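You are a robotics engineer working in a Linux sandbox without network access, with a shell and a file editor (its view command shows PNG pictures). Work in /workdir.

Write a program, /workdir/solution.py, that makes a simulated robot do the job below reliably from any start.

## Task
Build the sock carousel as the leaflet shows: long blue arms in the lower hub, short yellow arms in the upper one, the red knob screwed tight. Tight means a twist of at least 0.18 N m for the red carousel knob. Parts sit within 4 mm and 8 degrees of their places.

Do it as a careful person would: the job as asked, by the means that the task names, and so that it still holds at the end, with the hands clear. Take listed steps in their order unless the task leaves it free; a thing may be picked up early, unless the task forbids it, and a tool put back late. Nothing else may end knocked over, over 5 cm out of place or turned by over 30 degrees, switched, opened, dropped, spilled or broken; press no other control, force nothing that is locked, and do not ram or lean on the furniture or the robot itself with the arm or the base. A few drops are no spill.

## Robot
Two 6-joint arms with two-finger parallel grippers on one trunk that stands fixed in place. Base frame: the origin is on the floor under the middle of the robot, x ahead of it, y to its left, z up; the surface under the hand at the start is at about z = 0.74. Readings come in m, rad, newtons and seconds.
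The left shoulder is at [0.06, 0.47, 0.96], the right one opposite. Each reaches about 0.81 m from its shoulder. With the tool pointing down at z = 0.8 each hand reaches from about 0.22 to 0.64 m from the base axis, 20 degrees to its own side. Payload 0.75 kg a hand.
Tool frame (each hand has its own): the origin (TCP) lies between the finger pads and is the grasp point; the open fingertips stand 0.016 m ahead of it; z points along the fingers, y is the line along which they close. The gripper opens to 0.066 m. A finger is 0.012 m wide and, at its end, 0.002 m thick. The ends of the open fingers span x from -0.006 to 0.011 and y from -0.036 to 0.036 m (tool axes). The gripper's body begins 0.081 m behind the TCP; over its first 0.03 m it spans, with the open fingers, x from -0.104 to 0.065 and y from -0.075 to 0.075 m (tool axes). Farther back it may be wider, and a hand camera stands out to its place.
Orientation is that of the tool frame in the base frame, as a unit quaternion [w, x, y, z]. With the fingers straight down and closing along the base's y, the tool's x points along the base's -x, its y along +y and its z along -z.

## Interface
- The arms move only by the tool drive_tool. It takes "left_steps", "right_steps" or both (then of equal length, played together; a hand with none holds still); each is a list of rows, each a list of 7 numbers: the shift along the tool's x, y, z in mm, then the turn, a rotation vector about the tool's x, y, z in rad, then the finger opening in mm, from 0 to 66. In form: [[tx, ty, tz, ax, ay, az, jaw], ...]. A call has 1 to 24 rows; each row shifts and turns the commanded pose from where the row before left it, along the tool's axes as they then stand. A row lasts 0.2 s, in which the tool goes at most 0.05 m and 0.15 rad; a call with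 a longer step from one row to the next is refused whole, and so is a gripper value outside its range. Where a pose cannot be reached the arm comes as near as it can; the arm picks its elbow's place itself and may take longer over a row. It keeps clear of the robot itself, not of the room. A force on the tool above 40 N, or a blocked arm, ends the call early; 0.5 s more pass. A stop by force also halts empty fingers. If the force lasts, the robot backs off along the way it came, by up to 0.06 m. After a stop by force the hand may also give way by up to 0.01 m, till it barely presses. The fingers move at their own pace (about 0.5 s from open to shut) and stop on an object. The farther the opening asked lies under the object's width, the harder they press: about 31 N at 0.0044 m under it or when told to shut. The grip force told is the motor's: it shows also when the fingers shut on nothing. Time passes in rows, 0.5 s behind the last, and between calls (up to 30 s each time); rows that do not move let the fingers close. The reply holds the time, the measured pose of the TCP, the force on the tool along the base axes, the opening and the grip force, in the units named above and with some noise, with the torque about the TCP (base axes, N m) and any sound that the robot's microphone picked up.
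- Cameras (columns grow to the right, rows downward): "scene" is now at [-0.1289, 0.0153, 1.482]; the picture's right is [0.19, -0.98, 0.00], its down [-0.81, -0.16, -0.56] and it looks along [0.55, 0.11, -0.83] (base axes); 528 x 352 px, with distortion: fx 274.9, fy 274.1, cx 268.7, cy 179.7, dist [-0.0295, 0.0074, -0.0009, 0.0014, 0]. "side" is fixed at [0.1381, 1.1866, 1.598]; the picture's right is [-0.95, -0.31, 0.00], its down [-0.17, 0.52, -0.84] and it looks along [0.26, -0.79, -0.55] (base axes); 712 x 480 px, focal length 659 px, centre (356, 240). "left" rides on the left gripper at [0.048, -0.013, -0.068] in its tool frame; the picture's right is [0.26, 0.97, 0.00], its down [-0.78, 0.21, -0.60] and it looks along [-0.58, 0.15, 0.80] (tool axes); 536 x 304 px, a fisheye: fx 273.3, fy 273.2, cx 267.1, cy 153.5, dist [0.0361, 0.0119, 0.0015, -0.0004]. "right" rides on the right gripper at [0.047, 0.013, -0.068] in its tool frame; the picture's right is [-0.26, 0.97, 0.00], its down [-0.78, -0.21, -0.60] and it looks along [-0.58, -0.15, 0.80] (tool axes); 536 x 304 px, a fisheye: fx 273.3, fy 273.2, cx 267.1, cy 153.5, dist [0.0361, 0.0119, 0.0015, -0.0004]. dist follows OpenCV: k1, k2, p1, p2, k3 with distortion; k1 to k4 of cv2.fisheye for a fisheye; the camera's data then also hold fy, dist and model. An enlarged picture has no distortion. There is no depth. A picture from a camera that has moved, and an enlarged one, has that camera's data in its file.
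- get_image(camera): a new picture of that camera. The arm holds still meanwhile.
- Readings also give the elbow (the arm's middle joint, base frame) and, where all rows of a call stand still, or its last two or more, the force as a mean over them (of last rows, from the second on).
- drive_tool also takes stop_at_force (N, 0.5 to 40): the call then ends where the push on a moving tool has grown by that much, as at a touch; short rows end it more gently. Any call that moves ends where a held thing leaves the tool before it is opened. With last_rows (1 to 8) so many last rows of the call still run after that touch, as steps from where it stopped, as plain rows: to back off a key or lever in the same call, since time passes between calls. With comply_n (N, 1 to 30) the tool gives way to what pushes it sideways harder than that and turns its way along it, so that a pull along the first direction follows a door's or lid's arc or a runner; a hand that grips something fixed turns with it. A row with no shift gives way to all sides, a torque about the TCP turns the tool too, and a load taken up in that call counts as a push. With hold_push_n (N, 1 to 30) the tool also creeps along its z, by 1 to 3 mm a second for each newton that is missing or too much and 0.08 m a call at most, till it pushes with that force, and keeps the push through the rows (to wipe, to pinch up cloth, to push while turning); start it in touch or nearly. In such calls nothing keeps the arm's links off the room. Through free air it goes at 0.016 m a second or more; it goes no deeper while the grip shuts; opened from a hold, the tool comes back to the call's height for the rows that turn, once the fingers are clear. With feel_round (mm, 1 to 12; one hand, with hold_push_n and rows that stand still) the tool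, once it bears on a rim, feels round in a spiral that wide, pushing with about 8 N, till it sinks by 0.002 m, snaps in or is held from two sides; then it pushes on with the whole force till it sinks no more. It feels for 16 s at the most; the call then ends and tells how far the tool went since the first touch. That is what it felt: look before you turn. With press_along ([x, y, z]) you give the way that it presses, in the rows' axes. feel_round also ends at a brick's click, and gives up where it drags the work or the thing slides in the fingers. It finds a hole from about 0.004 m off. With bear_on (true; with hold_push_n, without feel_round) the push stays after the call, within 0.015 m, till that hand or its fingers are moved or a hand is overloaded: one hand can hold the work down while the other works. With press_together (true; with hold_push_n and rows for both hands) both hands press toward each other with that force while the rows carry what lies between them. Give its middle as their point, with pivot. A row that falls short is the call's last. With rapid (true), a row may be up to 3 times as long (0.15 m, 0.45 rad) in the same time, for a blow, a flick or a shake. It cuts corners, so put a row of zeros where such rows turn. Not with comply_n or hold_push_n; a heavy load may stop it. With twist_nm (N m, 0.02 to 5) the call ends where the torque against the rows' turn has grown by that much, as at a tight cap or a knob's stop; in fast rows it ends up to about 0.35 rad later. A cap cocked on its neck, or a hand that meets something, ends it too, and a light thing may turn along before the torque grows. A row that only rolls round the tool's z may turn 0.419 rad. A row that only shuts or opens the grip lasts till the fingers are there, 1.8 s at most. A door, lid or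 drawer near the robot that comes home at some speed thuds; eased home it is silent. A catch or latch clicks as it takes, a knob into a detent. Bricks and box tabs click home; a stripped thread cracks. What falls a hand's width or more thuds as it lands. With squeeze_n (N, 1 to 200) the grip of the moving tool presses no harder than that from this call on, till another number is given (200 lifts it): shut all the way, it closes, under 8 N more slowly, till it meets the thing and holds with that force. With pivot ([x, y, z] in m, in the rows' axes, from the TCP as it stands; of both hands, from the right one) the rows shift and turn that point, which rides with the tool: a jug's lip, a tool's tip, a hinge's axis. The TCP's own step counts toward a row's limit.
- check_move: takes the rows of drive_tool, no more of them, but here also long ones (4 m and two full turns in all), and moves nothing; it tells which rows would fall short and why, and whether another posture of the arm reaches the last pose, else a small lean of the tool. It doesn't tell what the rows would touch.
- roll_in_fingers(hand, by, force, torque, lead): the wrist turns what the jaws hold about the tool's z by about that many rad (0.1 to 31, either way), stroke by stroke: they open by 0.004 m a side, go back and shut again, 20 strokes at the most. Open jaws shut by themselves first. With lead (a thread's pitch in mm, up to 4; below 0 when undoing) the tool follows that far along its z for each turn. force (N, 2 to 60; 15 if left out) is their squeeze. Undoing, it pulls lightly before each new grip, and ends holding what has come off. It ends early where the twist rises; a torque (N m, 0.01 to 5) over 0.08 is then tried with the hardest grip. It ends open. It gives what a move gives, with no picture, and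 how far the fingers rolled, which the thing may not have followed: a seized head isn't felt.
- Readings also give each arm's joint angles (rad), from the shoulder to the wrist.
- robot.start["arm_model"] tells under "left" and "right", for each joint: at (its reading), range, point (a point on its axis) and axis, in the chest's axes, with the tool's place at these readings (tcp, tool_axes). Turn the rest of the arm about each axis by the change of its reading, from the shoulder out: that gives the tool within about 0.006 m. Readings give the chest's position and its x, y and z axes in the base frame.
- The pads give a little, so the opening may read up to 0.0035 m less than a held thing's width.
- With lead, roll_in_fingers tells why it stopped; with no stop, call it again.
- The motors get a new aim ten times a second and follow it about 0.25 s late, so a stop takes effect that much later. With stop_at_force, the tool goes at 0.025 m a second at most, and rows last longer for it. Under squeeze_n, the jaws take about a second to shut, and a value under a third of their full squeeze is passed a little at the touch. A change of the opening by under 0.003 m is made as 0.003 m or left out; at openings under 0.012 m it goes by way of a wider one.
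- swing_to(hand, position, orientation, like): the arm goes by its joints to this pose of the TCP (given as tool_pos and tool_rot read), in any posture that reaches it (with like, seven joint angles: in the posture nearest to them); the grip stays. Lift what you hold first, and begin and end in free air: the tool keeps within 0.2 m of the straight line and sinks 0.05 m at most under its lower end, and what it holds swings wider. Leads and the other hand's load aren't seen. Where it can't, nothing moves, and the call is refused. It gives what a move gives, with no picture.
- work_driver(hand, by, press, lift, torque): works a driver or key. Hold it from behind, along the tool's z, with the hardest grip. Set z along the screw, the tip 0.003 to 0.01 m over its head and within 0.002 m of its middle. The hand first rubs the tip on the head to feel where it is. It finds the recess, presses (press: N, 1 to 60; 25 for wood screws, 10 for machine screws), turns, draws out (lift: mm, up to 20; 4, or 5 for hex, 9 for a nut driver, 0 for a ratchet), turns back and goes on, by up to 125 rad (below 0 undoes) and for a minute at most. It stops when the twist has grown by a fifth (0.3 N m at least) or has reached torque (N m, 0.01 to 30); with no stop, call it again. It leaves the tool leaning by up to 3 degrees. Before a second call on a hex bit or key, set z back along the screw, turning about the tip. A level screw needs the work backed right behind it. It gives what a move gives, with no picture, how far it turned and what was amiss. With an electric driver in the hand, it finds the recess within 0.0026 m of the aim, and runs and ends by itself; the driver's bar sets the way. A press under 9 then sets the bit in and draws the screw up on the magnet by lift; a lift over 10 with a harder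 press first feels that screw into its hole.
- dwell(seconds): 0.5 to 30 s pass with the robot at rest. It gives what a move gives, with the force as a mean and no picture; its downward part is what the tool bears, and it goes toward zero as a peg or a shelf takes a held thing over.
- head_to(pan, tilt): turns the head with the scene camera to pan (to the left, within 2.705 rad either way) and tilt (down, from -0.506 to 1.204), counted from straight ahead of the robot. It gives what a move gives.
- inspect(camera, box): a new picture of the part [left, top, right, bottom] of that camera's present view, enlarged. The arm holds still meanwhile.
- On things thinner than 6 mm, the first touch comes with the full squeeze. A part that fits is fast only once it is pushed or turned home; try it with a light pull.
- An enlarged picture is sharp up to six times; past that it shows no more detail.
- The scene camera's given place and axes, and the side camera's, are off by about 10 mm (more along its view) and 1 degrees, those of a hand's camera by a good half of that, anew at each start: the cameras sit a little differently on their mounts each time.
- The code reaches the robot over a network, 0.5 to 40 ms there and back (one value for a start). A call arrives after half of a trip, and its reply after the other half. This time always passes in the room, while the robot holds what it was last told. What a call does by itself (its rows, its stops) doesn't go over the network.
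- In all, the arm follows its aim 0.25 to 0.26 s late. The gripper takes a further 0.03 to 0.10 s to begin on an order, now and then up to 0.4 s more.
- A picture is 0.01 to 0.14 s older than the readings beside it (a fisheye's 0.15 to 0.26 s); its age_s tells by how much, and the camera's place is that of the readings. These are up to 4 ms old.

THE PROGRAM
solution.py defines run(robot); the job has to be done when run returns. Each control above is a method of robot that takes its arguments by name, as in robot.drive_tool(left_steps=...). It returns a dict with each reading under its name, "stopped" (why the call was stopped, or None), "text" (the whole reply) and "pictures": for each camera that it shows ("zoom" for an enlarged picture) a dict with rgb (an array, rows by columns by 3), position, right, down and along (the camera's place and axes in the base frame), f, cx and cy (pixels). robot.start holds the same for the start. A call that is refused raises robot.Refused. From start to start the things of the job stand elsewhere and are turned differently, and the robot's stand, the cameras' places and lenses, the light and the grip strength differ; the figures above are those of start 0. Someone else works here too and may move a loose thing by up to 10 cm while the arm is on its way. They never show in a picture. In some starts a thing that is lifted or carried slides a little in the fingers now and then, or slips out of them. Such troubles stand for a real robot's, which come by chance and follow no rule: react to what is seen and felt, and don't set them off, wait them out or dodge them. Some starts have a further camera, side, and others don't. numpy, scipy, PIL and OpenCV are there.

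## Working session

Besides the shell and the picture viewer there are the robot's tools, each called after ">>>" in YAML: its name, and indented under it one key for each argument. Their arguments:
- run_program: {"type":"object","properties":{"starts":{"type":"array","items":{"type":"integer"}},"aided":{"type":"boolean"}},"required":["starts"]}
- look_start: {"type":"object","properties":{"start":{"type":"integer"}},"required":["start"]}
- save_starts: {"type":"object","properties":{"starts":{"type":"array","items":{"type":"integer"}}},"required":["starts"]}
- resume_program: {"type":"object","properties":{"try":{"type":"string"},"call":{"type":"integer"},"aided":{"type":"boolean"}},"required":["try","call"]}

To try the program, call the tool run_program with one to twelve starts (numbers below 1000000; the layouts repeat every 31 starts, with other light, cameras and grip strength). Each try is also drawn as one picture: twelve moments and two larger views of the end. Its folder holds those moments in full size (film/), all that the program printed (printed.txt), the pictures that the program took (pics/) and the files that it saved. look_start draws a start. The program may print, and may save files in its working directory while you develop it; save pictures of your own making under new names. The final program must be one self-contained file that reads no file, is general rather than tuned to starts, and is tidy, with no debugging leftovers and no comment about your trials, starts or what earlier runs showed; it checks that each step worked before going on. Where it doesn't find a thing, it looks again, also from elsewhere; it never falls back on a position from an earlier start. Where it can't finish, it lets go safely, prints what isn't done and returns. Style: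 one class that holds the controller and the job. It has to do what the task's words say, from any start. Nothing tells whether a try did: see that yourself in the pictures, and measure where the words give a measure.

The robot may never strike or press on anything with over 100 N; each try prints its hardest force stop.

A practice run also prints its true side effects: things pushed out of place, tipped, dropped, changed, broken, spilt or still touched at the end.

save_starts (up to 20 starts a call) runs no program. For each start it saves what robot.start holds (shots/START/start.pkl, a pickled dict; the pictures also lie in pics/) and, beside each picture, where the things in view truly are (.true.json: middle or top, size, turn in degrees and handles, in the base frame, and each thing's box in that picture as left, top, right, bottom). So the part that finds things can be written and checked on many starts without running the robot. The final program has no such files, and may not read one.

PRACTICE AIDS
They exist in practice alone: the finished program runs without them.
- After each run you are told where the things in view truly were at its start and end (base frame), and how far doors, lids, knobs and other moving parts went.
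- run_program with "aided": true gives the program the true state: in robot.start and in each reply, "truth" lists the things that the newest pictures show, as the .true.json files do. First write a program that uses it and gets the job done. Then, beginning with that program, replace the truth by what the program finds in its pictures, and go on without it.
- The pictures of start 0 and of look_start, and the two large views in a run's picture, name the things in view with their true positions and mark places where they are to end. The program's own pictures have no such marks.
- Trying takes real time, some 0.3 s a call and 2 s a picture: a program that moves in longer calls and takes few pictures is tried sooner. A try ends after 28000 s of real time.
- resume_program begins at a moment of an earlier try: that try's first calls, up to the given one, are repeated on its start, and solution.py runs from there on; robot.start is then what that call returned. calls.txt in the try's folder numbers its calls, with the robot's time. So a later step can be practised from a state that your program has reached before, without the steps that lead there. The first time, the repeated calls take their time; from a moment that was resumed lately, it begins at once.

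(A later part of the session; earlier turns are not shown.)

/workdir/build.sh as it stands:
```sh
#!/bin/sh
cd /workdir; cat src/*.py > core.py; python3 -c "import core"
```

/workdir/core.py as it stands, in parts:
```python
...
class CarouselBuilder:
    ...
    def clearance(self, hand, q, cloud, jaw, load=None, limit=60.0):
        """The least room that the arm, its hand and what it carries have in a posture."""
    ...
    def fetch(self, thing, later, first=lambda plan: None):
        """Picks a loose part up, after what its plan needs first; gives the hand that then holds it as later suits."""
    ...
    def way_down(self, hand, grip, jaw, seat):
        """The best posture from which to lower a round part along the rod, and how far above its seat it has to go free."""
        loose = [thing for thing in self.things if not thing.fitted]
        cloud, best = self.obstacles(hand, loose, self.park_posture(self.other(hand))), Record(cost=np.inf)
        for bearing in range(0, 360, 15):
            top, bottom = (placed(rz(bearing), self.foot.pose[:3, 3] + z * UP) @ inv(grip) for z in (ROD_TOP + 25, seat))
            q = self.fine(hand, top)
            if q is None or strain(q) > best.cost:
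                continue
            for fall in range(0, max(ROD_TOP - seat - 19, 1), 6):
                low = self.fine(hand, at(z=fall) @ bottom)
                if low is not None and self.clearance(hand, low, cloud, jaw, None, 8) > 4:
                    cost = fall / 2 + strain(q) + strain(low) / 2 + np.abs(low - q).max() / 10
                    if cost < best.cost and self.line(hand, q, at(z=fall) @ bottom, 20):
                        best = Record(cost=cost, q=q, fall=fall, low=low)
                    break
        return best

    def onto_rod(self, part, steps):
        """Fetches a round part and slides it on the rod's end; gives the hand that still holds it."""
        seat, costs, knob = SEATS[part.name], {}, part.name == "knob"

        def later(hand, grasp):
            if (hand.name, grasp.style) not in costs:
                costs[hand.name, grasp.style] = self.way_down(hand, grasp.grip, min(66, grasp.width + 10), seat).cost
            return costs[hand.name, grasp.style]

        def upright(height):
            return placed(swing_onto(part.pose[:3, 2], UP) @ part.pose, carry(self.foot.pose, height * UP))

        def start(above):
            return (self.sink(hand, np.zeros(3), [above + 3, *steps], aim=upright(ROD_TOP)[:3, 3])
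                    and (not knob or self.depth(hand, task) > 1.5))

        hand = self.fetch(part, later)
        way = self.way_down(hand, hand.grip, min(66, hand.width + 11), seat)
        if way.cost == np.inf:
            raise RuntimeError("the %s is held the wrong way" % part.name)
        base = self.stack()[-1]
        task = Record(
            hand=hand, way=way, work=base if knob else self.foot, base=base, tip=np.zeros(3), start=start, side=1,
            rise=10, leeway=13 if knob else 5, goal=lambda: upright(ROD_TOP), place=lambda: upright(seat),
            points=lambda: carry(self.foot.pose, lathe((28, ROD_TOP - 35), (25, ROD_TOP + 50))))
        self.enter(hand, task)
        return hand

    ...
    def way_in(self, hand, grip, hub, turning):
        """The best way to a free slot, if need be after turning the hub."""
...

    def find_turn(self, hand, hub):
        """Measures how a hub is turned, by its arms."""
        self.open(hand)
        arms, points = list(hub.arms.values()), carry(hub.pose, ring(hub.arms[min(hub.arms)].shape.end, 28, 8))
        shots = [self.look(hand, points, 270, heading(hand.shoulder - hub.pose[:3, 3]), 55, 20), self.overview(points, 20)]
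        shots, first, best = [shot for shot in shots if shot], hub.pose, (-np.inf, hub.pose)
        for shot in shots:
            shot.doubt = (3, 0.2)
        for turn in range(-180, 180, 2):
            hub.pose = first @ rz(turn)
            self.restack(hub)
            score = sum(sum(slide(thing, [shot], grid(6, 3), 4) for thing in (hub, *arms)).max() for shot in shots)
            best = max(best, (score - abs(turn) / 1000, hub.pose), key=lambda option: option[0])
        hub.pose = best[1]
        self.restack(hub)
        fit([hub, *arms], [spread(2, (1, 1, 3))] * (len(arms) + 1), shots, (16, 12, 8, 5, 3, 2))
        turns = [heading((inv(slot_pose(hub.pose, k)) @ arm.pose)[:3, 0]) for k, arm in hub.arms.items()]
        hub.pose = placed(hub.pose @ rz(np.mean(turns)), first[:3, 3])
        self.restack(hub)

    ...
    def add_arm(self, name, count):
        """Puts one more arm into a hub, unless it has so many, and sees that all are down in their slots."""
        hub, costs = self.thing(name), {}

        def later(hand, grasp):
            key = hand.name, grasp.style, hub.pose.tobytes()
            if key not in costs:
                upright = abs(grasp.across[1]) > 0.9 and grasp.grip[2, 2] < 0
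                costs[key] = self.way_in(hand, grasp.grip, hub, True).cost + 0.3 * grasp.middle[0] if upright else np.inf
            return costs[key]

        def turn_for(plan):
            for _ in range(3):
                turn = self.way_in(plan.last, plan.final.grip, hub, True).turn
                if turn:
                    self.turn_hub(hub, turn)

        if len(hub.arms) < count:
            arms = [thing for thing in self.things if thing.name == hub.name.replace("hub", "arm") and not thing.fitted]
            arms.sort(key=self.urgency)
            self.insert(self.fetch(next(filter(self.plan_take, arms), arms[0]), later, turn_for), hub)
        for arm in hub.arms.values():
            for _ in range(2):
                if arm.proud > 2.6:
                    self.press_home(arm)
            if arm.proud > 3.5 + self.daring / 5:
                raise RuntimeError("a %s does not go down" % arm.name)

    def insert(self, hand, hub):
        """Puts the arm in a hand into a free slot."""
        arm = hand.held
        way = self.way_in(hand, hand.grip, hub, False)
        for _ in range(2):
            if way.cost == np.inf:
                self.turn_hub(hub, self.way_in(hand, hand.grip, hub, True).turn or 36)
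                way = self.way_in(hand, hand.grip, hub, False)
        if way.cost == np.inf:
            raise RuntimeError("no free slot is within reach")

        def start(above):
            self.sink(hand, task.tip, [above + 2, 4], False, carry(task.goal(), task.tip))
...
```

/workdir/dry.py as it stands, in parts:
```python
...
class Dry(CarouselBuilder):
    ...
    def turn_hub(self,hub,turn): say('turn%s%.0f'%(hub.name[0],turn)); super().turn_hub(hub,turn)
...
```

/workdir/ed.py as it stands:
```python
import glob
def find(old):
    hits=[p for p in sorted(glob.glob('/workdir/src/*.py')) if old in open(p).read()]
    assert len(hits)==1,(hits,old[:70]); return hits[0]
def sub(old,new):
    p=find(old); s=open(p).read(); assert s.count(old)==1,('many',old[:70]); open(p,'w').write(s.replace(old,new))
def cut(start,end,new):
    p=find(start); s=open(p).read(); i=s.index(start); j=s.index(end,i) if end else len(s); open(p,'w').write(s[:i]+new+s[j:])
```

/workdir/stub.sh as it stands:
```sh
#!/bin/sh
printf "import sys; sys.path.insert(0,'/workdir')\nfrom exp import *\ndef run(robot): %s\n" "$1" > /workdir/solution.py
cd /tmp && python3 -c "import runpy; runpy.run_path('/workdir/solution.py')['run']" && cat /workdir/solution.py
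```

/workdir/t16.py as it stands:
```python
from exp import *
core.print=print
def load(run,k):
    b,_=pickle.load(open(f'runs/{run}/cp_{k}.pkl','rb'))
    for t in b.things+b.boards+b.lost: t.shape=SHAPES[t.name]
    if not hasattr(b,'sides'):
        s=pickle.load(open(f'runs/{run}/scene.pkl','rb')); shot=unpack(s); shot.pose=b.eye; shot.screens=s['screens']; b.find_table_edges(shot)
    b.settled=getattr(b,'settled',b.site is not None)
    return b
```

```bash
cd /workdir && cat > e29e.py <<'EOF'
from ed import *
sub('''self.clearance(hand, low, cloud, jaw, None, 8) > 4:''','''self.clearance(hand, low, cloud, jaw, None, 8) > (3 if hand.held else 5):''')
cut('''        def turn_for(plan):''','''        if len(hub.arms) < count:''','')
sub('''            self.insert(self.fetch(next(filter(self.plan_take, arms), arms[0]), later, turn_for), hub)''','''            arm = next(filter(self.plan_take, arms), arms[0])
            self.insert(self.fetch(arm, later, lambda plan: self.bring_slot(plan.last, plan.final.grip, hub)), hub)''')
cut('''        way = self.way_in(hand, hand.grip, hub, False)
        for _ in range(2):''','''        if way.cost == np.inf:
            raise RuntimeError("no free slot''','''        if self.way_in(hand, hand.grip, hub, False).cost == np.inf:
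            self.bring_slot(hand, hand.grip, hub)
        way = self.way_in(hand, hand.grip, hub, False)
''')
sub('''    def find_turn(self, hand, hub):''','''    def bring_slot(self, hand, grip, hub):
        """Turns a hub till a free slot stands where a hand with this grip can fill it."""
        for _ in range(3):
            turn = self.way_in(hand, grip, hub, True).turn
            if turn:
                self.turn_hub(hub, turn)

    def find_turn(self, hand, hub):''')
EOF
python3 e29e.py && ./build.sh && export OMP_NUM_THREADS=1 P=1; (python3 dry.py 027_start22:0 027_start49:0 027_start69:0 > d1.txt 2>&1 &) ; timeout 570 python3 dry.py 027_start24:0 027_start72:0 027_start75:0 > d2.txt 2>&1; sleep 30; cat d1.txt d2.txt
```

```text
027_start22 166s 148MB [36, 3, 4, 2, 16, 18, 3, 17, 5, 9, 5, 6, 4, 6, 18, 9, 5, 0, 0, 0] swings 299 site [561. -76.] [ 437. -112.] edge 81 [693, 520]; PUT spool [ 466. -520.  740.]; PUT yellow arm [ 491. -579.  746.]; HO blue arm; HO blue arm; turnb63; turnb132; HO blue arm; turny135; HO yellow arm; turny-12
027_start49 161s 192MB [13, 4, 13, 9, 4, 4, 13, 5, 4, 3, 16, 17, 20, 19, 6, 4, 5, 0, 1, 1] swings 304 site [569.  34.] [432. 104.] edge 74 [522, 683]; PUT knob [508. 420. 748.]; turnb-45; HO yellow arm; HO yellow arm; turny52; HO yellow arm; turny72; HO yellow arm; turny-148
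027_start24 124s 173MB [16, 5, 5, 17, 5, 5, 6, 6, 5, 8, 6, 6, 5, 5, 9, 10, 5, 0, 1, 0] swings 275 site [391. -47.] [381. -64.] edge 81 [623, 517]; PUT spool [ 450. -480.  740.]; HO blue arm; turnb14; turnb-92; turnb-144; HO yellow arm; turny-9
027_start72 171s 192MB [24, 3, 4, 14, 19, 4, 14, 25, 6, 14, 6, 5, 5, 6, 5, 11, 4, 0, 0, 0] swings 293 site [532. -51.] [ 431. -104.] edge 81 [683, 521]; PUT yellow arm [ 418. -502.  758.]; HO blue arm; HO blue arm; turnb-90; HO blue arm; HO blue arm; turny-12
027_start75 151s 192MB [19, 14, 12, 4, 5, 10, 5, 9, 4, 7, 17, 7, 5, 5, 7, 10, 10, 0, 1, 1] swings 287 site [512. 121.] [377.  56.] edge 81 [521, 614]; PUT spool [ 446. -380.  740.]; turnb-140; HO yellow arm; turny-19; awk yellow arm (38, 4.7, 15) 35.0; turny-72; awk yellow arm (38, 4.7, 15) 20.0; turny-92; HO knob; turny-8
```

```bash
cd /workdir && cp -r src old/src_029 && ./stub.sh "go(robot)" && pgrep -fa dry.py
```

```text
import sys; sys.path.insert(0,'/workdir')
from exp import *
def run(robot): go(robot)
```

>>> run_program:
  starts: [77,78,79,81,82,83,85,87,88]

```text
start 77: the program ran to its end; ended at 1991 s after 1592 calls; force stops 0; side effects: none; picture: runs/029_start77/film.png
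truly, at the start (base frame, m): carousel foot middle [0.497, -0.041, 0.859], turned 137.0 degrees; blue hub middle [0.412, 0.312, 0.757], turned 50.0 degrees; long blue peg arm middle [0.61, 0.435, 0.744], turned -2.0 degrees; long blue peg arm middle [0.434, 0.441, 0.744], turned 159.0 degrees; long blue peg arm middle [0.416, 0.225, 0.763], turned 178.0 degrees; long blue peg arm middle [0.618, 0.235, 0.768], turned 0.0 degrees; long blue peg arm middle [0.626, 0.136, 0.762], turned 61.0 degrees; yellow hub middle [0.472, -0.329, 0.76], turned -170.0 degrees; short yellow peg arm middle [0.605, -0.273, 0.768], turned -8.0 degrees; short yellow peg arm middle [0.6, -0.313, 0.768], turned -8.0 degrees; short yellow peg arm middle [0.595, -0.352, 0.768], turned -8.0 degrees; short yellow peg arm middle [0.589, -0.392, 0.768], turned -8.0 degrees; short yellow peg arm middle [0.577, -0.45, 0.764], turned -108.0 degrees; white carousel post middle [0.422, 0.126, 0.777], turned -37.0 degrees; white flanged spool middle [0.491, -0.25, 0.776], turned -98.0 degrees; teal hub cover middle [0.476, -0.447, 0.761], turned -147.0 degrees
truly, at the end (base frame, m): carousel foot middle [0.438, -0.103, 0.859], turned 132.0 degrees; blue hub middle [0.438, -0.103, 0.847], turned 145.0 degrees; long blue peg arm middle [0.463, -0.176, 0.85], turned -71.0 degrees; long blue peg arm middle [0.515, -0.102, 0.851], turned 1.0 degrees; long blue peg arm middle [0.46, -0.03, 0.853], turned 73.0 degrees; long blue peg arm middle [0.377, -0.149, 0.852], turned -143.0 degrees; long blue peg arm middle [0.375, -0.059, 0.853], turned 145.0 degrees; yellow hub middle [0.438, -0.102, 0.928], turned 144.0 degrees; short yellow peg arm middle [0.456, -0.045, 0.933], turned 72.0 degrees; short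 yellow peg arm middle [0.39, -0.138, 0.932], turned -144.0 degrees; short yellow peg arm middle [0.456, -0.159, 0.932], turned -72.0 degrees; short yellow peg arm middle [0.497, -0.102, 0.932], turned 0.0 degrees; short yellow peg arm middle [0.389, -0.067, 0.933], turned 144.0 degrees; white carousel post middle [0.438, -0.103, 0.798], turned -39.0 degrees; white flanged spool middle [0.438, -0.103, 0.887], turned 30.0 degrees; teal hub cover middle [0.438, -0.102, 0.952], turned 11.0 degrees

start 78: the program ran to its end; ended at 1964 s after 1518 calls; force stops 0; side effects: none; picture: runs/029_start78/film.png
truly, at the start (base frame, m): carousel foot middle [0.466, 0.02, 0.859], turned -102.0 degrees; blue hub middle [0.457, 0.415, 0.76], turned -2.0 degrees; long blue peg arm middle [0.524, 0.498, 0.764], turned -177.0 degrees; long blue peg arm middle [0.618, 0.415, 0.768], turned 0.0 degrees; long blue peg arm middle [0.59, 0.471, 0.768], turned -1.0 degrees; long blue peg arm middle [0.618, 0.335, 0.768], turned 0.0 degrees; long blue peg arm middle [0.451, 0.243, 0.763], turned -84.0 degrees; yellow hub middle [0.485, -0.235, 0.76], turned -90.0 degrees; short yellow peg arm middle [0.416, -0.146, 0.749], turned -83.0 degrees; short yellow peg arm middle [0.601, -0.195, 0.768], turned 0.0 degrees; short yellow peg arm middle [0.601, -0.235, 0.768], turned 0.0 degrees; short yellow peg arm middle [0.601, -0.275, 0.768], turned 0.0 degrees; short yellow peg arm middle [0.592, -0.349, 0.764], turned -117.0 degrees; white carousel post middle [0.389, 0.282, 0.777], turned -128.0 degrees; white flanged spool middle [0.485, -0.147, 0.776], turned -90.0 degrees; teal hub cover middle [0.439, -0.318, 0.761], turned -80.0 degrees
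truly, at the end (base frame, m): carousel foot middle [0.44, 0.115, 0.859], turned -110.0 degrees; blue hub middle [0.44, 0.115, 0.847], turned 140.0 degrees; long blue peg arm middle [0.381, 0.164, 0.852], turned 140.0 degrees; long blue peg arm middle [0.517, 0.111, 0.851], turned -4.0 degrees; long blue peg arm middle [0.469, 0.186, 0.85], turned 68.0 degrees; long blue peg arm middle [0.459, 0.041, 0.853], turned -76.0 degrees; long blue peg arm middle [0.375, 0.074, 0.853], turned -148.0 degrees; yellow hub middle [0.44, 0.115, 0.927], turned 141.0 degrees; short yellow peg arm middle [0.393, 0.153, 0.932], turned 141.0 degrees; short yellow peg arm middle [0.46, 0.171, 0.932], turned 69.0 degrees; short yellow peg arm middle [0.499, 0.113, 0.932], turned -3.0 degrees; short yellow peg arm middle [0.456, 0.058, 0.933], turned -75.0 degrees; short yellow peg arm middle [0.39, 0.082, 0.933], turned -147.0 degrees; white carousel post middle [0.44, 0.115, 0.798], turned -136.0 degrees; white flanged spool middle [0.44, 0.115, 0.887], turned -8.0 degrees; teal hub cover middle [0.439, 0.115, 0.952], turned -59.0 degrees

start 79: the program ran to its end; ended at 2093 s after 1623 calls; force stops 0; side effects: none; picture: runs/029_start79/film.png
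truly, at the start (base frame, m): carousel foot middle [0.531, 0.019, 0.859], turned 117.0 degrees; blue hub middle [0.522, 0.471, 0.76], turned -93.0 degrees; long blue peg arm middle [0.392, 0.263, 0.756], turned 120.0 degrees; long blue peg arm middle [0.432, 0.458, 0.759], turned 110.0 degrees; long blue peg arm middle [0.625, 0.353, 0.768], turned -6.0 degrees; long blue peg arm middle [0.621, 0.314, 0.768], turned -6.0 degrees; long blue peg arm middle [0.596, 0.227, 0.751], turned 152.0 degrees; yellow hub middle [0.47, -0.231, 0.76], turned 15.0 degrees; short yellow peg arm middle [0.601, -0.155, 0.768], turned 0.0 degrees; short yellow peg arm middle [0.601, -0.195, 0.768], turned 0.0 degrees; short yellow peg arm middle [0.601, -0.235, 0.768], turned 0.0 degrees; short yellow peg arm middle [0.601, -0.275, 0.768], turned 0.0 degrees; short yellow peg arm middle [0.543, -0.381, 0.75], turned 94.0 degrees; white carousel post middle [0.456, 0.354, 0.785], turned -5.0 degrees; white flanged spool middle [0.431, -0.148, 0.776], turned 69.0 degrees; teal hub cover middle [0.458, -0.342, 0.761], turned -68.0 degrees
truly, at the end (base frame, m): carousel foot middle [0.44, 0.122, 0.859], turned 113.0 degrees; blue hub middle [0.439, 0.121, 0.847], turned 36.0 degrees; long blue peg arm middle [0.363, 0.122, 0.852], turned 180.0 degrees; long blue peg arm middle [0.415, 0.049, 0.851], turned -108.0 degrees; long blue peg arm middle [0.502, 0.166, 0.852], turned 36.0 degrees; long blue peg arm middle [0.502, 0.077, 0.85], turned -36.0 degrees; long blue peg arm middle [0.416, 0.194, 0.853], turned 108.0 degrees; yellow hub middle [0.44, 0.122, 0.927], turned 179.0 degrees; short yellow peg arm middle [0.488, 0.087, 0.931], turned -37.0 degrees; short yellow peg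 arm middle [0.42, 0.066, 0.932], turned -109.0 degrees; short yellow peg arm middle [0.38, 0.123, 0.933], turned 179.0 degrees; short yellow peg arm middle [0.423, 0.179, 0.933], turned 107.0 degrees; short yellow peg arm middle [0.489, 0.156, 0.932], turned 35.0 degrees; white carousel post middle [0.44, 0.122, 0.798], turned -37.0 degrees; white flanged spool middle [0.44, 0.122, 0.887], turned 89.0 degrees; teal hub cover middle [0.44, 0.122, 0.952], turned -17.0 degrees

start 81: the program ran to its end; ended at 1936 s after 1548 calls; force stops 0; side effects: none; picture: runs/029_start81/film.png
truly, at the start (base frame, m): carousel foot middle [0.536, 0.03, 0.859], turned 70.0 degrees; blue hub middle [0.415, 0.386, 0.757], turned 67.0 degrees; long blue peg arm middle [0.688, 0.491, 0.763], turned 70.0 degrees; long blue peg arm middle [0.589, 0.352, 0.768], turned 0.0 degrees; long blue peg arm middle [0.449, 0.519, 0.759], turned 77.0 degrees; long blue peg arm middle [0.624, 0.329, 0.768], turned -1.0 degrees; long blue peg arm middle [0.579, 0.257, 0.764], turned -52.0 degrees; yellow hub middle [0.495, -0.229, 0.76], turned -94.0 degrees; short yellow peg arm middle [0.62, -0.117, 0.764], turned 29.0 degrees; short yellow peg arm middle [0.614, -0.197, 0.768], turned -4.0 degrees; short yellow peg arm middle [0.611, -0.237, 0.768], turned -4.0 degrees; short yellow peg arm middle [0.609, -0.277, 0.768], turned -4.0 degrees; short yellow peg arm middle [0.524, -0.379, 0.749], turned 98.0 degrees; white carousel post middle [0.74, 0.514, 0.777], turned 92.0 degrees; white flanged spool middle [0.403, -0.157, 0.768], turned 115.0 degrees; teal hub cover middle [0.422, -0.31, 0.753], turned 174.0 degrees
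truly, at the end (base frame, m): carousel foot middle [0.44, 0.112, 0.859], turned 70.0 degrees; blue hub middle [0.44, 0.112, 0.847], turned -168.0 degrees; long blue peg arm middle [0.51, 0.08, 0.852], turned -24.0 degrees; long blue peg arm middle [0.432, 0.036, 0.85], turned -96.0 degrees; long blue peg arm middle [0.402, 0.179, 0.853], turned 120.0 degrees; long blue peg arm middle [0.492, 0.169, 0.853], turned 48.0 degrees; long blue peg arm middle [0.365, 0.096, 0.851], turned -168.0 degrees; yellow hub middle [0.441, 0.113, 0.927], turned -95.0 degrees; short yellow peg arm middle [0.41, 0.164, 0.933], turned 121.0 degrees; short yellow peg arm middle [0.48, 0.158, 0.933], turned 49.0 degrees; short yellow peg arm middle [0.383, 0.099, 0.932], turned -167.0 degrees; short yellow peg arm middle [0.436, 0.053, 0.931], turned -95.0 degrees; short yellow peg arm middle [0.496, 0.089, 0.932], turned -23.0 degrees; white carousel post middle [0.441, 0.112, 0.798], turned 76.0 degrees; white flanged spool middle [0.441, 0.112, 0.887], turned 131.0 degrees; teal hub cover middle [0.441, 0.112, 0.952], turned -116.0 degrees

start 82: the program ran to its end; ended at 284 s after 204 calls; force stops 1, the hardest at 52 N; side effects: none; picture: runs/029_start82/film.png
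truly, at the start (base frame, m): carousel foot middle [0.537, 0.056, 0.859], turned -129.0 degrees; blue hub middle [0.485, 0.442, 0.76], turned -90.0 degrees; long blue peg arm middle [0.41, 0.424, 0.744], turned -90.0 degrees; long blue peg arm middle [0.708, 0.482, 0.744], turned 88.0 degrees; long blue peg arm middle [0.618, 0.371, 0.768], turned 0.0 degrees; long blue peg arm middle [0.618, 0.331, 0.768], turned 0.0 degrees; long blue peg arm middle [0.548, 0.239, 0.763], turned -82.0 degrees; yellow hub middle [0.508, -0.204, 0.76], turned -101.0 degrees; short yellow peg arm middle [0.419, -0.113, 0.756], turned 124.0 degrees; short yellow peg arm middle [0.619, -0.199, 0.768], turned -3.0 degrees; short yellow peg arm middle [0.617, -0.239, 0.768], turned -3.0 degrees; short yellow peg arm middle [0.615, -0.279, 0.768], turned -3.0 degrees; short yellow peg arm middle [0.613, -0.319, 0.768], turned -3.0 degrees; white carousel post middle [0.513, 0.524, 0.777], turned -178.0 degrees; white flanged spool middle [0.412, -0.231, 0.768], turned 169.0 degrees; teal hub cover middle [0.463, -0.31, 0.761], turned 115.0 degrees
truly, at the end (base frame, m): carousel foot middle [0.441, 0.112, 0.859], turned -130.0 degrees; blue hub middle [0.488, 0.441, 0.76], turned -91.0 degrees; long blue peg arm middle [0.415, 0.424, 0.744], turned -91.0 degrees; long blue peg arm middle [0.71, 0.482, 0.744], turned 89.0 degrees; long blue peg arm middle [0.62, 0.369, 0.768], turned -1.0 degrees; long blue peg arm middle [0.619, 0.329, 0.768], turned -1.0 degrees; long blue peg arm middle [0.548, 0.238, 0.763], turned -82.0 degrees; yellow hub middle [0.508, -0.204, 0.76], turned -101.0 degrees; short yellow peg arm middle [0.419, -0.113, 0.756], turned 124.0 degrees; short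 yellow peg arm middle [0.619, -0.199, 0.768], turned -3.0 degrees; short yellow peg arm middle [0.617, -0.239, 0.768], turned -3.0 degrees; short yellow peg arm middle [0.615, -0.279, 0.768], turned -3.0 degrees; short yellow peg arm middle [0.613, -0.319, 0.768], turned -3.0 degrees; white carousel post middle [0.513, 0.524, 0.777], turned -178.0 degrees; white flanged spool middle [0.412, -0.231, 0.768], turned 169.0 degrees; teal hub cover middle [0.463, -0.31, 0.761], turned 115.0 degrees

start 83: the program ran to its end; ended at 1917 s after 1553 calls; force stops 0; side effects: none; picture: runs/029_start83/film.png
truly, at the start (base frame, m): carousel foot middle [0.483, 0.033, 0.859], turned -13.0 degrees; blue hub middle [0.487, 0.376, 0.76], turned -109.0 degrees; long blue peg arm middle [0.467, 0.292, 0.764], turned -163.0 degrees; long blue peg arm middle [0.608, 0.379, 0.752], turned -89.0 degrees; long blue peg arm middle [0.618, 0.275, 0.768], turned 0.0 degrees; long blue peg arm middle [0.618, 0.235, 0.768], turned 0.0 degrees; long blue peg arm middle [0.615, 0.181, 0.768], turned 1.0 degrees; yellow hub middle [0.435, -0.327, 0.76], turned -30.0 degrees; short yellow peg arm middle [0.582, -0.172, 0.749], turned -75.0 degrees; short yellow peg arm middle [0.601, -0.295, 0.768], turned 0.0 degrees; short yellow peg arm middle [0.601, -0.335, 0.768], turned 0.0 degrees; short yellow peg arm middle [0.601, -0.375, 0.768], turned 0.0 degrees; short yellow peg arm middle [0.562, -0.454, 0.764], turned -153.0 degrees; white carousel post middle [0.388, 0.217, 0.777], turned 42.0 degrees; white flanged spool middle [0.443, -0.238, 0.776], turned 90.0 degrees; teal hub cover middle [0.468, -0.428, 0.761], turned -84.0 degrees
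truly, at the end (base frame, m): carousel foot middle [0.43, -0.098, 0.859], turned -18.0 degrees; blue hub middle [0.43, -0.098, 0.847], turned 77.0 degrees; long blue peg arm middle [0.506, -0.092, 0.853], turned 5.0 degrees; long blue peg arm middle [0.459, -0.169, 0.853], turned -67.0 degrees; long blue peg arm middle [0.371, -0.148, 0.851], turned -139.0 degrees; long blue peg arm middle [0.447, -0.024, 0.852], turned 77.0 degrees; long blue peg arm middle [0.365, -0.058, 0.85], turned 149.0 degrees; yellow hub middle [0.43, -0.098, 0.927], turned -138.0 degrees; short yellow peg arm middle [0.443, -0.04, 0.932], turned 78.0 degrees; short yellow peg arm middle [0.489, -0.092, 0.933], turned 5.0 degrees; short yellow peg arm middle [0.385, -0.137, 0.932], turned -138.0 degrees; short yellow peg arm middle [0.378, -0.068, 0.932], turned 150.0 degrees; short yellow peg arm middle [0.454, -0.153, 0.933], turned -66.0 degrees; white carousel post middle [0.43, -0.098, 0.798], turned 6.0 degrees; white flanged spool middle [0.43, -0.098, 0.887], turned -129.0 degrees; teal hub cover middle [0.43, -0.098, 0.952], turned 62.0 degrees

start 85: the program ran to its end; ended at 1710 s after 1365 calls; force stops 0; side effects: none; picture: runs/029_start85/film.png
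truly, at the start (base frame, m): carousel foot middle [0.532, 0.022, 0.859], turned 132.0 degrees; blue hub middle [0.544, 0.524, 0.757], turned -179.0 degrees; long blue peg arm middle [0.48, 0.423, 0.764], turned -108.0 degrees; long blue peg arm middle [0.417, 0.48, 0.756], turned 85.0 degrees; long blue peg arm middle [0.409, 0.341, 0.759], turned -63.0 degrees; long blue peg arm middle [0.606, 0.236, 0.762], turned 92.0 degrees; long blue peg arm middle [0.491, 0.261, 0.764], turned -179.0 degrees; yellow hub middle [0.491, -0.254, 0.76], turned -86.0 degrees; short yellow peg arm middle [0.531, -0.133, 0.752], turned 1.0 degrees; short yellow peg arm middle [0.604, -0.207, 0.768], turned 4.0 degrees; short yellow peg arm middle [0.607, -0.247, 0.768], turned 4.0 degrees; short yellow peg arm middle [0.422, -0.279, 0.756], turned 83.0 degrees; short yellow peg arm middle [0.611, -0.326, 0.768], turned 4.0 degrees; white carousel post middle [0.664, 0.496, 0.785], turned -76.0 degrees; white flanged spool middle [0.454, -0.173, 0.776], turned 33.0 degrees; teal hub cover middle [0.5, -0.325, 0.761], turned -174.0 degrees
truly, at the end (base frame, m): carousel foot middle [0.435, 0.122, 0.859], turned 122.0 degrees; blue hub middle [0.435, 0.122, 0.847], turned -156.0 degrees; long blue peg arm middle [0.473, 0.189, 0.853], turned 60.0 degrees; long blue peg arm middle [0.383, 0.179, 0.853], turned 132.0 degrees; long blue peg arm middle [0.365, 0.09, 0.851], turned -156.0 degrees; long blue peg arm middle [0.51, 0.106, 0.851], turned -12.0 degrees; long blue peg arm middle [0.443, 0.046, 0.85], turned -84.0 degrees; yellow hub middle [0.435, 0.123, 0.927], turned -12.0 degrees; short yellow peg arm middle [0.494, 0.11, 0.932], turned -12.0 degrees; short yellow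 peg arm middle [0.395, 0.167, 0.933], turned 132.0 degrees; short yellow peg arm middle [0.381, 0.098, 0.932], turned -156.0 degrees; short yellow peg arm middle [0.441, 0.063, 0.931], turned -84.0 degrees; short yellow peg arm middle [0.465, 0.174, 0.933], turned 60.0 degrees; white carousel post middle [0.435, 0.122, 0.798], turned -127.0 degrees; white flanged spool middle [0.435, 0.122, 0.887], turned 57.0 degrees; teal hub cover middle [0.435, 0.123, 0.952], turned -103.0 degrees

start 87: the program ran to its end; ended at 1792 s after 1389 calls; force stops 0; side effects: none; picture: runs/029_start87/film.png
truly, at the start (base frame, m): carousel foot middle [0.549, 0.065, 0.859], turned 5.0 degrees; blue hub middle [0.493, 0.432, 0.76], turned -89.0 degrees; long blue peg arm middle [0.599, 0.512, 0.759], turned -136.0 degrees; long blue peg arm middle [0.626, 0.404, 0.768], turned 1.0 degrees; long blue peg arm middle [0.406, 0.374, 0.744], turned 80.0 degrees; long blue peg arm middle [0.627, 0.324, 0.768], turned 1.0 degrees; long blue peg arm middle [0.536, 0.31, 0.764], turned 94.0 degrees; yellow hub middle [0.426, -0.223, 0.759], turned 14.0 degrees; short yellow peg arm middle [0.643, -0.092, 0.749], turned -163.0 degrees; short yellow peg arm middle [0.601, -0.195, 0.768], turned 0.0 degrees; short yellow peg arm middle [0.601, -0.235, 0.768], turned 0.0 degrees; short yellow peg arm middle [0.513, -0.184, 0.752], turned -108.0 degrees; short yellow peg arm middle [0.549, -0.345, 0.752], turned 85.0 degrees; white carousel post middle [0.412, 0.237, 0.777], turned -118.0 degrees; white flanged spool middle [0.41, -0.117, 0.768], turned 148.0 degrees; teal hub cover middle [0.419, -0.312, 0.753], turned 163.0 degrees
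truly, at the end (base frame, m): carousel foot middle [0.443, 0.117, 0.859], turned 5.0 degrees; blue hub middle [0.443, 0.117, 0.848], turned -9.0 degrees; long blue peg arm middle [0.389, 0.172, 0.85], turned 135.0 degrees; long blue peg arm middle [0.375, 0.082, 0.851], turned -153.0 degrees; long blue peg arm middle [0.518, 0.105, 0.853], turned -9.0 degrees; long blue peg arm middle [0.478, 0.186, 0.852], turned 63.0 degrees; long blue peg arm middle [0.454, 0.042, 0.852], turned -81.0 degrees; yellow hub middle [0.443, 0.117, 0.928], turned -73.0 degrees; short yellow peg arm middle [0.643, -0.091, 0.748], turned -170.0 degrees; short yellow peg arm middle [0.463, 0.173, 0.932], turned 71.0 degrees; short yellow peg arm middle [0.395, 0.153, 0.931], turned 143.0 degrees; short yellow peg arm middle [0.46, 0.059, 0.933], turned -73.0 degrees; short yellow peg arm middle [0.394, 0.082, 0.932], turned -145.0 degrees; white carousel post middle [0.443, 0.117, 0.798], turned 168.0 degrees; white flanged spool middle [0.443, 0.117, 0.888], turned 163.0 degrees; teal hub cover middle [0.419, -0.312, 0.753], turned 163.0 degrees

start 88: the program ran to its end; ended at 1730 s after 1398 calls; force stops 0; side effects: none; picture: runs/029_start88/film.png
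truly, at the start (base frame, m): carousel foot middle [0.509, 0.081, 0.859], turned -122.0 degrees; blue hub middle [0.42, 0.488, 0.76], turned -62.0 degrees; long blue peg arm middle [0.357, 0.345, 0.756], turned 89.0 degrees; long blue peg arm middle [0.568, 0.415, 0.768], turned 0.0 degrees; long blue peg arm middle [0.619, 0.488, 0.764], turned 135.0 degrees; long blue peg arm middle [0.572, 0.268, 0.764], turned 0.0 degrees; long blue peg arm middle [0.568, 0.295, 0.768], turned 0.0 degrees; yellow hub middle [0.454, -0.234, 0.76], turned -26.0 degrees; short yellow peg arm middle [0.376, -0.129, 0.756], turned 58.0 degrees; short yellow peg arm middle [0.559, -0.205, 0.768], turned -11.0 degrees; short yellow peg arm middle [0.551, -0.244, 0.768], turned -11.0 degrees; short yellow peg arm middle [0.543, -0.284, 0.768], turned -11.0 degrees; short yellow peg arm middle [0.535, -0.323, 0.768], turned -11.0 degrees; white carousel post middle [0.49, 0.518, 0.777], turned 158.0 degrees; white flanged spool middle [0.454, -0.135, 0.776], turned -101.0 degrees; teal hub cover middle [0.42, -0.309, 0.761], turned -101.0 degrees
truly, at the end (base frame, m): carousel foot middle [0.392, 0.087, 0.859], turned -124.0 degrees; blue hub middle [0.392, 0.087, 0.847], turned 172.0 degrees; long blue peg arm middle [0.459, 0.124, 0.85], turned 28.0 degrees; long blue peg arm middle [0.378, 0.163, 0.851], turned 100.0 degrees; long blue peg arm middle [0.316, 0.098, 0.853], turned 172.0 degrees; long blue peg arm middle [0.358, 0.019, 0.853], turned -116.0 degrees; long blue peg arm middle [0.447, 0.034, 0.852], turned -44.0 degrees; yellow hub middle [0.391, 0.088, 0.927], turned 172.0 degrees; short yellow peg arm middle [0.435, 0.046, 0.932], turned -44.0 degrees; short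 yellow peg arm middle [0.444, 0.116, 0.932], turned 28.0 degrees; short yellow peg arm middle [0.381, 0.146, 0.932], turned 100.0 degrees; short yellow peg arm middle [0.332, 0.096, 0.933], turned 172.0 degrees; short yellow peg arm middle [0.365, 0.034, 0.933], turned -116.0 degrees; white carousel post middle [0.392, 0.087, 0.798], turned 137.0 degrees; white flanged spool middle [0.391, 0.087, 0.887], turned -22.0 degrees; teal hub cover middle [0.391, 0.087, 0.952], turned -63.0 degrees
```

```bash
cd /workdir; for r in runs/029*; do echo "== $r"; grep -E "PRINT|FAILED|DONE|HELDUP|NOROOM|STOP|leant|thud|Error" $r/log.txt | grep -v "torque grew" | cut -c1-190 | head -24; done
```

```text
== runs/029_start77
PRINT Setback: the yellow arm does not go in. ['add_arm', 'insert', 'enter']
PRINT Setback: the knob cannot be handed over. ['set_knob', 'onto_rod', 'fetch', 'hand_over', 'meeting', 'meeting', 'meeting']
PRINT Setback: the knob cannot be handed over. ['set_knob', 'onto_rod', 'fetch', 'hand_over', 'meeting', 'meeting', 'meeting']
DONE
== runs/029_start78
NOROOM left
NOROOM left
PRINT Setback: the blue arm does not go in. ['add_arm', 'insert', 'enter']
DONE
== runs/029_start79
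PRINT Setback: the blue arm is not where it was. ['set_foot', 'make_room', 'examine_or_miss', 'miss']
PRINT Setback: the yellow arm does not go in. ['add_arm', 'insert', 'enter']
DONE
== runs/029_start81
NOROOM right
PRINT Setback: the yellow arm does not go in. ['add_arm', 'insert', 'enter']
DONE
== runs/029_start82
HELDUP left
HELDUP left
PRINT Setback: the post was missed. ['add_round', 'onto_rod', 'fetch', 'pick_up', 'take']
PRINT Setback: the post cannot be taken. ['add_round', 'onto_rod', 'fetch', 'move_aside', 'pick_up']
STOP drive_tool stopped in row 3 (left hand): the force on the tool passed its limit at 52 N (the readings are from after the stop); the commanded pose is now the measured one
PRINT Setback: stopped in row 3 (left hand): the force on the tool passed its limit at 52 N (the readings are from after the stop); the commanded pose is now the measured one. ['add_round', 
PRINT Setback: the post cannot be taken. ['add_round', 'onto_rod', 'fetch', 'move_aside', 'pick_up']
PRINT Setback: the post cannot be taken. ['add_round', 'onto_rod', 'fetch', 'move_aside', 'pick_up']
FAILED Traceback (most recent call last):
    raise RuntimeError("too many setbacks")
RuntimeError: too many setbacks
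== runs/029_start83
PRINT Setback: a straight move is out of reach. ['add_arm', 'insert', 'enter', 'align', 'glide']
PRINT Setback: the spool is not where it was. ['add_round', 'onto_rod', 'fetch', 'examine_or_miss', 'miss']
DONE
== runs/029_start85
PRINT Setback: the yellow arm was missed. ['add_arm', 'fetch', 'hand_over', 'take']
DONE
== runs/029_start87
PRINT Setback: the blue arm does not go in. ['add_arm', 'insert', 'enter']
PRINT Setback: the yellow arm was missed. ['add_arm', 'fetch', 'pick_up', 'take']
PRINT Setback: the yellow arm was missed. ['add_arm', 'fetch', 'pick_up', 'take']
HELDUP right
HELDUP right
PRINT Setback: the yellow arm was missed. ['add_arm', 'fetch', 'pick_up', 'take']
PRINT Setback: the yellow arm cannot be taken. ['add_arm', 'fetch', 'move_aside', 'pick_up']
PRINT Setback: the yellow arm cannot be taken. ['add_arm', 'fetch', 'move_aside', 'pick_up']
PRINT Setback: the yellow arm cannot be taken. ['add_arm', 'fetch', 'move_aside', 'pick_up']
PRINT Setback: the yellow arm cannot be taken. ['add_arm', 'fetch', 'move_aside', 'pick_up']
FAILED Traceback (most recent call last):
    raise RuntimeError("too many setbacks")
RuntimeError: too many setbacks
== runs/029_start88
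PRINT Setback: a straight move is out of reach. ['add_arm', 'insert', 'enter', 'lift_clear', 'glide']
DONE
```

```bash
cd /workdir && grep -A120 "STEP 2 " runs/029_start82/log.txt | grep -v "^TEXT.*hardest" | cut -c1-200 | head -80
```

```text
STEP 2 the post
 examine 27 post 0.63 [399.5 395.1 746.8] hd -20 tilt 89
plan post [400. 395. 747.] ('left', 'left', (60, 80, 11), (60, 80, 11), 'room 1.8 cost 29', array([  3.,  37., 110., -15.,  37., -74.])) 3.1s
 locate 29 post 0.79 80 [409.55 402.48 746.81] [ 0.28  9.89  7.54 -0.59  0.02 -0.01]
  glide left [412. 466. 780.] miss [ 1.8  0.8 -0.7] [-0.1 -0.3  0.2] q [  4.  34. 107. -14.  42. -74.] F [-6.8, -0.6, 3.4] w 36.8
  creep [ 1.7  0.8 -5.7] cmd [ 1.9  0.7 -5.8] -> [-0.2  0.2  0.1] F [-6.7, -0.9, 3.1] ex 1.7
  creep [-0.2  0.2 -8.9] cmd [ -6.   -0.2 -11.2] -> [-0.7  0.1 -0.1] F [0.0, -1.1, 2.4] ex 0.9
  creep [-0.7  0.1 -8.1] cmd [-0.7  0.1 -8.1] -> [-2.5 -0.4 -5.9] F [-4.0, -0.2, 17.9] ex 6.6
  creep [-2.5 -0.4 -6.9] cmd [-2.6 -2.1 -6.9] -> [-3.9 -0.2 -6. ] F [-4.8, 3.0, 35.1] ex 13.6
HELDUP left
HELDUP left
  glide left [401. 459. 800.] miss [ 0.5 -0.3  1.8] [ 0.3  0.  -0. ] q [  3.  31. 109. -13.  44. -76.] F [5.8, 0.8, -4.3] w 36.8
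PRINT Setback: the post was missed. ['add_round', 'onto_rod', 'fetch', 'pick_up', 'take']
 locate 30 foot 0.71 60 [431.5  104.35 740.22] [-0.05 -0.04  0.22  0.11  0.02 -0.  ]
 examine 31 post 0.61 [411.3 394.9 746.3] hd -87 tilt 89
plan post [411. 395. 746.] None 5.1s
PRINT Setback: the post cannot be taken. ['add_round', 'onto_rod', 'fetch', 'move_aside', 'pick_up']
 locate 33 foot 0.69 56 [431.62 104.37 740.15] [ 0.06 -0.02  0.15  0.11  0.01 -0.  ]
 examine 34 post 0.64 [410.4 378.5 748.8] hd -47 tilt 88
plan post [410. 378. 749.] ('left', 'left', (60, 90, 11), (60, 90, 11), 'room -1.1 cost 101', array([  -6.,   32.,  120.,   11.,   15., -105.])) 2.9s
 locate 36 post 0.82 99 [410.23 383.25 748.76] [-0.13 -0.2   4.75 -0.65  0.02 -0.02]
  glide left [409. 445. 783.] miss [ 0.2  0.8 -1.8] [ 0.  -0.   0.1] q [  -6.   28.  120.    7.   20. -101.] F [1.8, -0.9, 3.2] w 43.8
  creep [ 0.2  0.8 -6.8] cmd [ 0.2  0.9 -6.9] -> [ 0.1 -0.9  1.5] F [1.4, -1.1, 3.3] ex 0.2
  creep [ 0.1 -0.9  0.5] cmd [ 4.4 -3.   2.8] -> [ 0.6 -0.4  0.3] F [-5.9, 2.1, 1.7] ex 0.6
  creep [ 0.6 -0.4 -7.7] cmd [ 2.  -0.8 -7.5] -> [ 0.   0.4 -1.1] F [-6.1, 2.7, 4.2] ex 1.2
  creep [ 0.   0.4 -9.1] cmd [ -5.8   2.8 -11.6] -> [-5.   0.9 -7.5] F [-4.1, -0.9, 29.6] ex 9.3
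STOP drive_tool stopped in row 3 (left hand): the force on the tool passed its limit at 52 N (the readings are from after the stop); the commanded pose is now the measured one
PRINT Setback: stopped in row 3 (left hand): the force on the tool passed its limit at 52 N (the readings are from after the stop); the commanded pose is now the measured one. ['add_round', 'onto_rod'
  glide left [402. 443. 819.] miss [ 0.3 -0.3  0.3] [ 0.1 -0.2  0.2] q [ -6.  20. 122.   6.  23. -99.] F [6.7, -0.8, -5.1] w 54.7
 locate 37 foot 0.69 56 [431.64 104.35 740.16] [ 0.08 -0.04  0.16  0.1   0.01 -0.  ]
 examine 38 post 0.65 [415.6 394.9 744. ] hd -86 tilt 90
plan post [416. 395. 744.] None 1.4s
PRINT Setback: the post cannot be taken. ['add_round', 'onto_rod', 'fetch', 'move_aside', 'pick_up']
 locate 40 foot 0.69 54 [431.59 104.29 740.2 ] [ 0.04 -0.1   0.2   0.12  0.02 -0.  ]
 examine 41 post 0.72 [415.3 394.3 743.4] hd -88 tilt 89
plan post [415. 394. 743.] None 1.6s
PRINT Setback: the post cannot be taken. ['add_round', 'onto_rod', 'fetch', 'move_aside', 'pick_up']
FAILED Traceback (most recent call last):
  File "/workdir/exp.py", line 111, in go
    log('STEP',k,step[0]); b.persist(*step[1:]); b.checkpoint(k)
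                           ~~~~~~~~~^^^^^^^^^^^
  File "/workdir/core.py", line 2538, in persist
    raise RuntimeError("too many setbacks")
RuntimeError: too many setbacks
```

```bash
cd /workdir && grep -n "STEP" runs/029_start87/log.txt | tail -3; grep -A150 "STEP 15 " runs/029_start87/log.txt | grep -v "^TEXT.*hardest" | cut -c1-200 | head -90; grep -n "missed" runs/029_start87/log.txt
```

```text
664:STEP 14 arm 4 of the yellow hub
715:STEP 15 arm 5 of the yellow hub
759:    log('STEP',k,step[0]); b.persist(*step[1:]); b.checkpoint(k)
STEP 15 arm 5 of the yellow hub
 examine 200 yellow arm 0.72 [682.2 -69.4 739.8] hd -165 tilt 87
plan yellow arm [682. -69. 740.] ('right', 'left', (63, 4.7, 30, 0), (30, 4.7, -15, 180), 'room 0.4 cost 83', array([  37.,   75.,   37.,  -13.,   40., -149.])) 0.9s
 locate 202 arm 0.54 11 [683.9  -69.4  739.76] [-1.63  0.03 -0.47 -0.   -0.03 -0.  ]
  glide right [613. -89. 775.] miss [ 0.5  0.5 -0. ] [-0.   0.1  0. ] q [  37.   73.   37.  -12.   42. -150.] F [-11.2, -8.7, 3.4] w 23.0
  creep [-0.2  0.1 -5. ] cmd [-3.8 -1.  -8.9] -> [-0.5  0.  -0.9] F [4.1, 3.0, 2.3] ex 0.4
  creep [-0.4  0.1 -9.9] cmd [ -0.9  -0.3 -12. ] -> [0.7 1.1 1.7] F [1.0, 0.7, 2.5] ex 2.3
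  creep [-0.3  0.4  0.8] cmd [2.  2.2 5.5] -> [-0.1  0.6  0.4] F [-15.2, -10.6, 2.6] ex 2.1
  creep [-0.4  0.3 -6.6] cmd [ 0.3  0.8 -6. ] -> [-1.8 -0.4 -4.6] F [-11.4, -9.9, 5.5] ex 3.7
  creep [-0.7  0.5 -5.6] cmd [-0.4  0.5 -5.4] -> [-1.7  0.  -4.7] F [-7.4, -7.4, 6.7] ex 8.1
  creep [-0.8  0.7 -4.7] cmd [-0.8  0.7 -4.7] -> [-2.2 -0.5 -3.8] F [-9.8, -9.2, 9.6] ex 12.2
HELDUP right
HELDUP right
  creep [-0.1  0.2 -4.5] cmd [-0.1  0.2 -4.5] -> [-2.3 -1.3 -2.9] F [-9.9, -9.6, 11.2] ex 12.1
 deeper [2.6 2.7 6. ]
  jaw right (0, 200) 0.0 25.6 [ 0.1 -0.   0.2]
  glide right [611. -89. 795.] miss [0.4 3.1 0.5] [0.2 0.  0.1] q [  37.   70.   38.  -12.   43. -151.] F [10.7, 8.0, -4.9] w 23.0
PRINT Setback: the yellow arm was missed. ['add_arm', 'fetch', 'pick_up', 'take']
 locate 203 foot 0.51 4 [441.75 112.88 740.46] [ 0.74 -1.47  0.46  0.16  0.07  0.  ]
 find_turn 204 [0.24 0.62 0.91 0.75 0.31 0.96] [61.6 60.9 62.7 60.9 63.2 62.3]
 find_turn 206 [0.66 0.96 1.   0.94 0.88] [70.7 70.7 71.8 70.3 70.3]
 examine 208 yellow arm 0.79 [684.  -74.  739.7] hd -170 tilt 87
plan yellow arm [684. -74. 740.] None 0.8s
PRINT Setback: the yellow arm cannot be taken. ['add_arm', 'fetch', 'move_aside', 'pick_up']
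 locate 210 foot 0.57 19 [442.54 112.91 739.97] [ 1.53 -1.45 -0.03  0.15  0.05  0.  ]
 find_turn 211 [0.3  0.77 0.92 0.65 0.39 0.97] [62.2 59.8 63.1 60.3 63.4 62.6]
 find_turn 213 [0.67 0.94 1.   0.92 0.87] [70.5 70.7 71.3 70.2 69.9]
 examine 215 yellow arm 0.96 [682.9 -74.9 742.9] hd -169 tilt 105
plan yellow arm [683. -75. 743.] None 0.9s
PRINT Setback: the yellow arm cannot be taken. ['add_arm', 'fetch', 'move_aside', 'pick_up']
 locate 217 foot 0.58 22 [442.49 112.89 739.92] [ 1.47 -1.46 -0.08  0.14  0.02  0.  ]
 find_turn 218 [0.3  0.77 0.92 0.64 0.4  0.97] [62.  59.4 63.  60.2 63.3 62.6]
 find_turn 220 [0.68 0.95 1.   0.93 0.88] [70.4 70.6 71.1 70.  69.8]
 examine 222 yellow arm 0.96 [683.  -74.9 743. ] hd -170 tilt 105
plan yellow arm [683. -75. 743.] None 0.9s
PRINT Setback: the yellow arm cannot be taken. ['add_arm', 'fetch', 'move_aside', 'pick_up']
 locate 224 foot 0.62 34 [441.95 113.78 740.42] [ 0.93 -0.57  0.42  0.11  0.03  0.  ]
 find_turn 225 [0.32 0.77 0.92 0.64 0.41 0.97] [61.5 59.5 62.7 60.  63.2 62.6]
 find_turn 227 [0.67 0.95 1.   0.93 0.88] [70.3 70.7 71.1 70.  69.7]
 examine 229 yellow arm 0.95 [683.  -74.8 743.1] hd -170 tilt 105
plan yellow arm [683. -75. 743.] None 0.9s
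PRINT Setback: the yellow arm cannot be taken. ['add_arm', 'fetch', 'move_aside', 'pick_up']
FAILED Traceback (most recent call last):
  File "/workdir/exp.py", line 111, in go
    log('STEP',k,step[0]); b.persist(*step[1:]); b.checkpoint(k)
                           ~~~~~~~~~^^^^^^^^^^^
  File "/workdir/core.py", line 2538, in persist
    raise RuntimeError("too many setbacks")
RuntimeError: too many setbacks

506:PRINT Setback: the yellow arm was missed. ['add_arm', 'fetch', 'pick_up', 'take']
565:PRINT Setback: the yellow arm was missed. ['add_arm', 'fetch', 'pick_up', 'take']
732:PRINT Setback: the yellow arm was missed. ['add_arm', 'fetch', 'pick_up', 'take']
```

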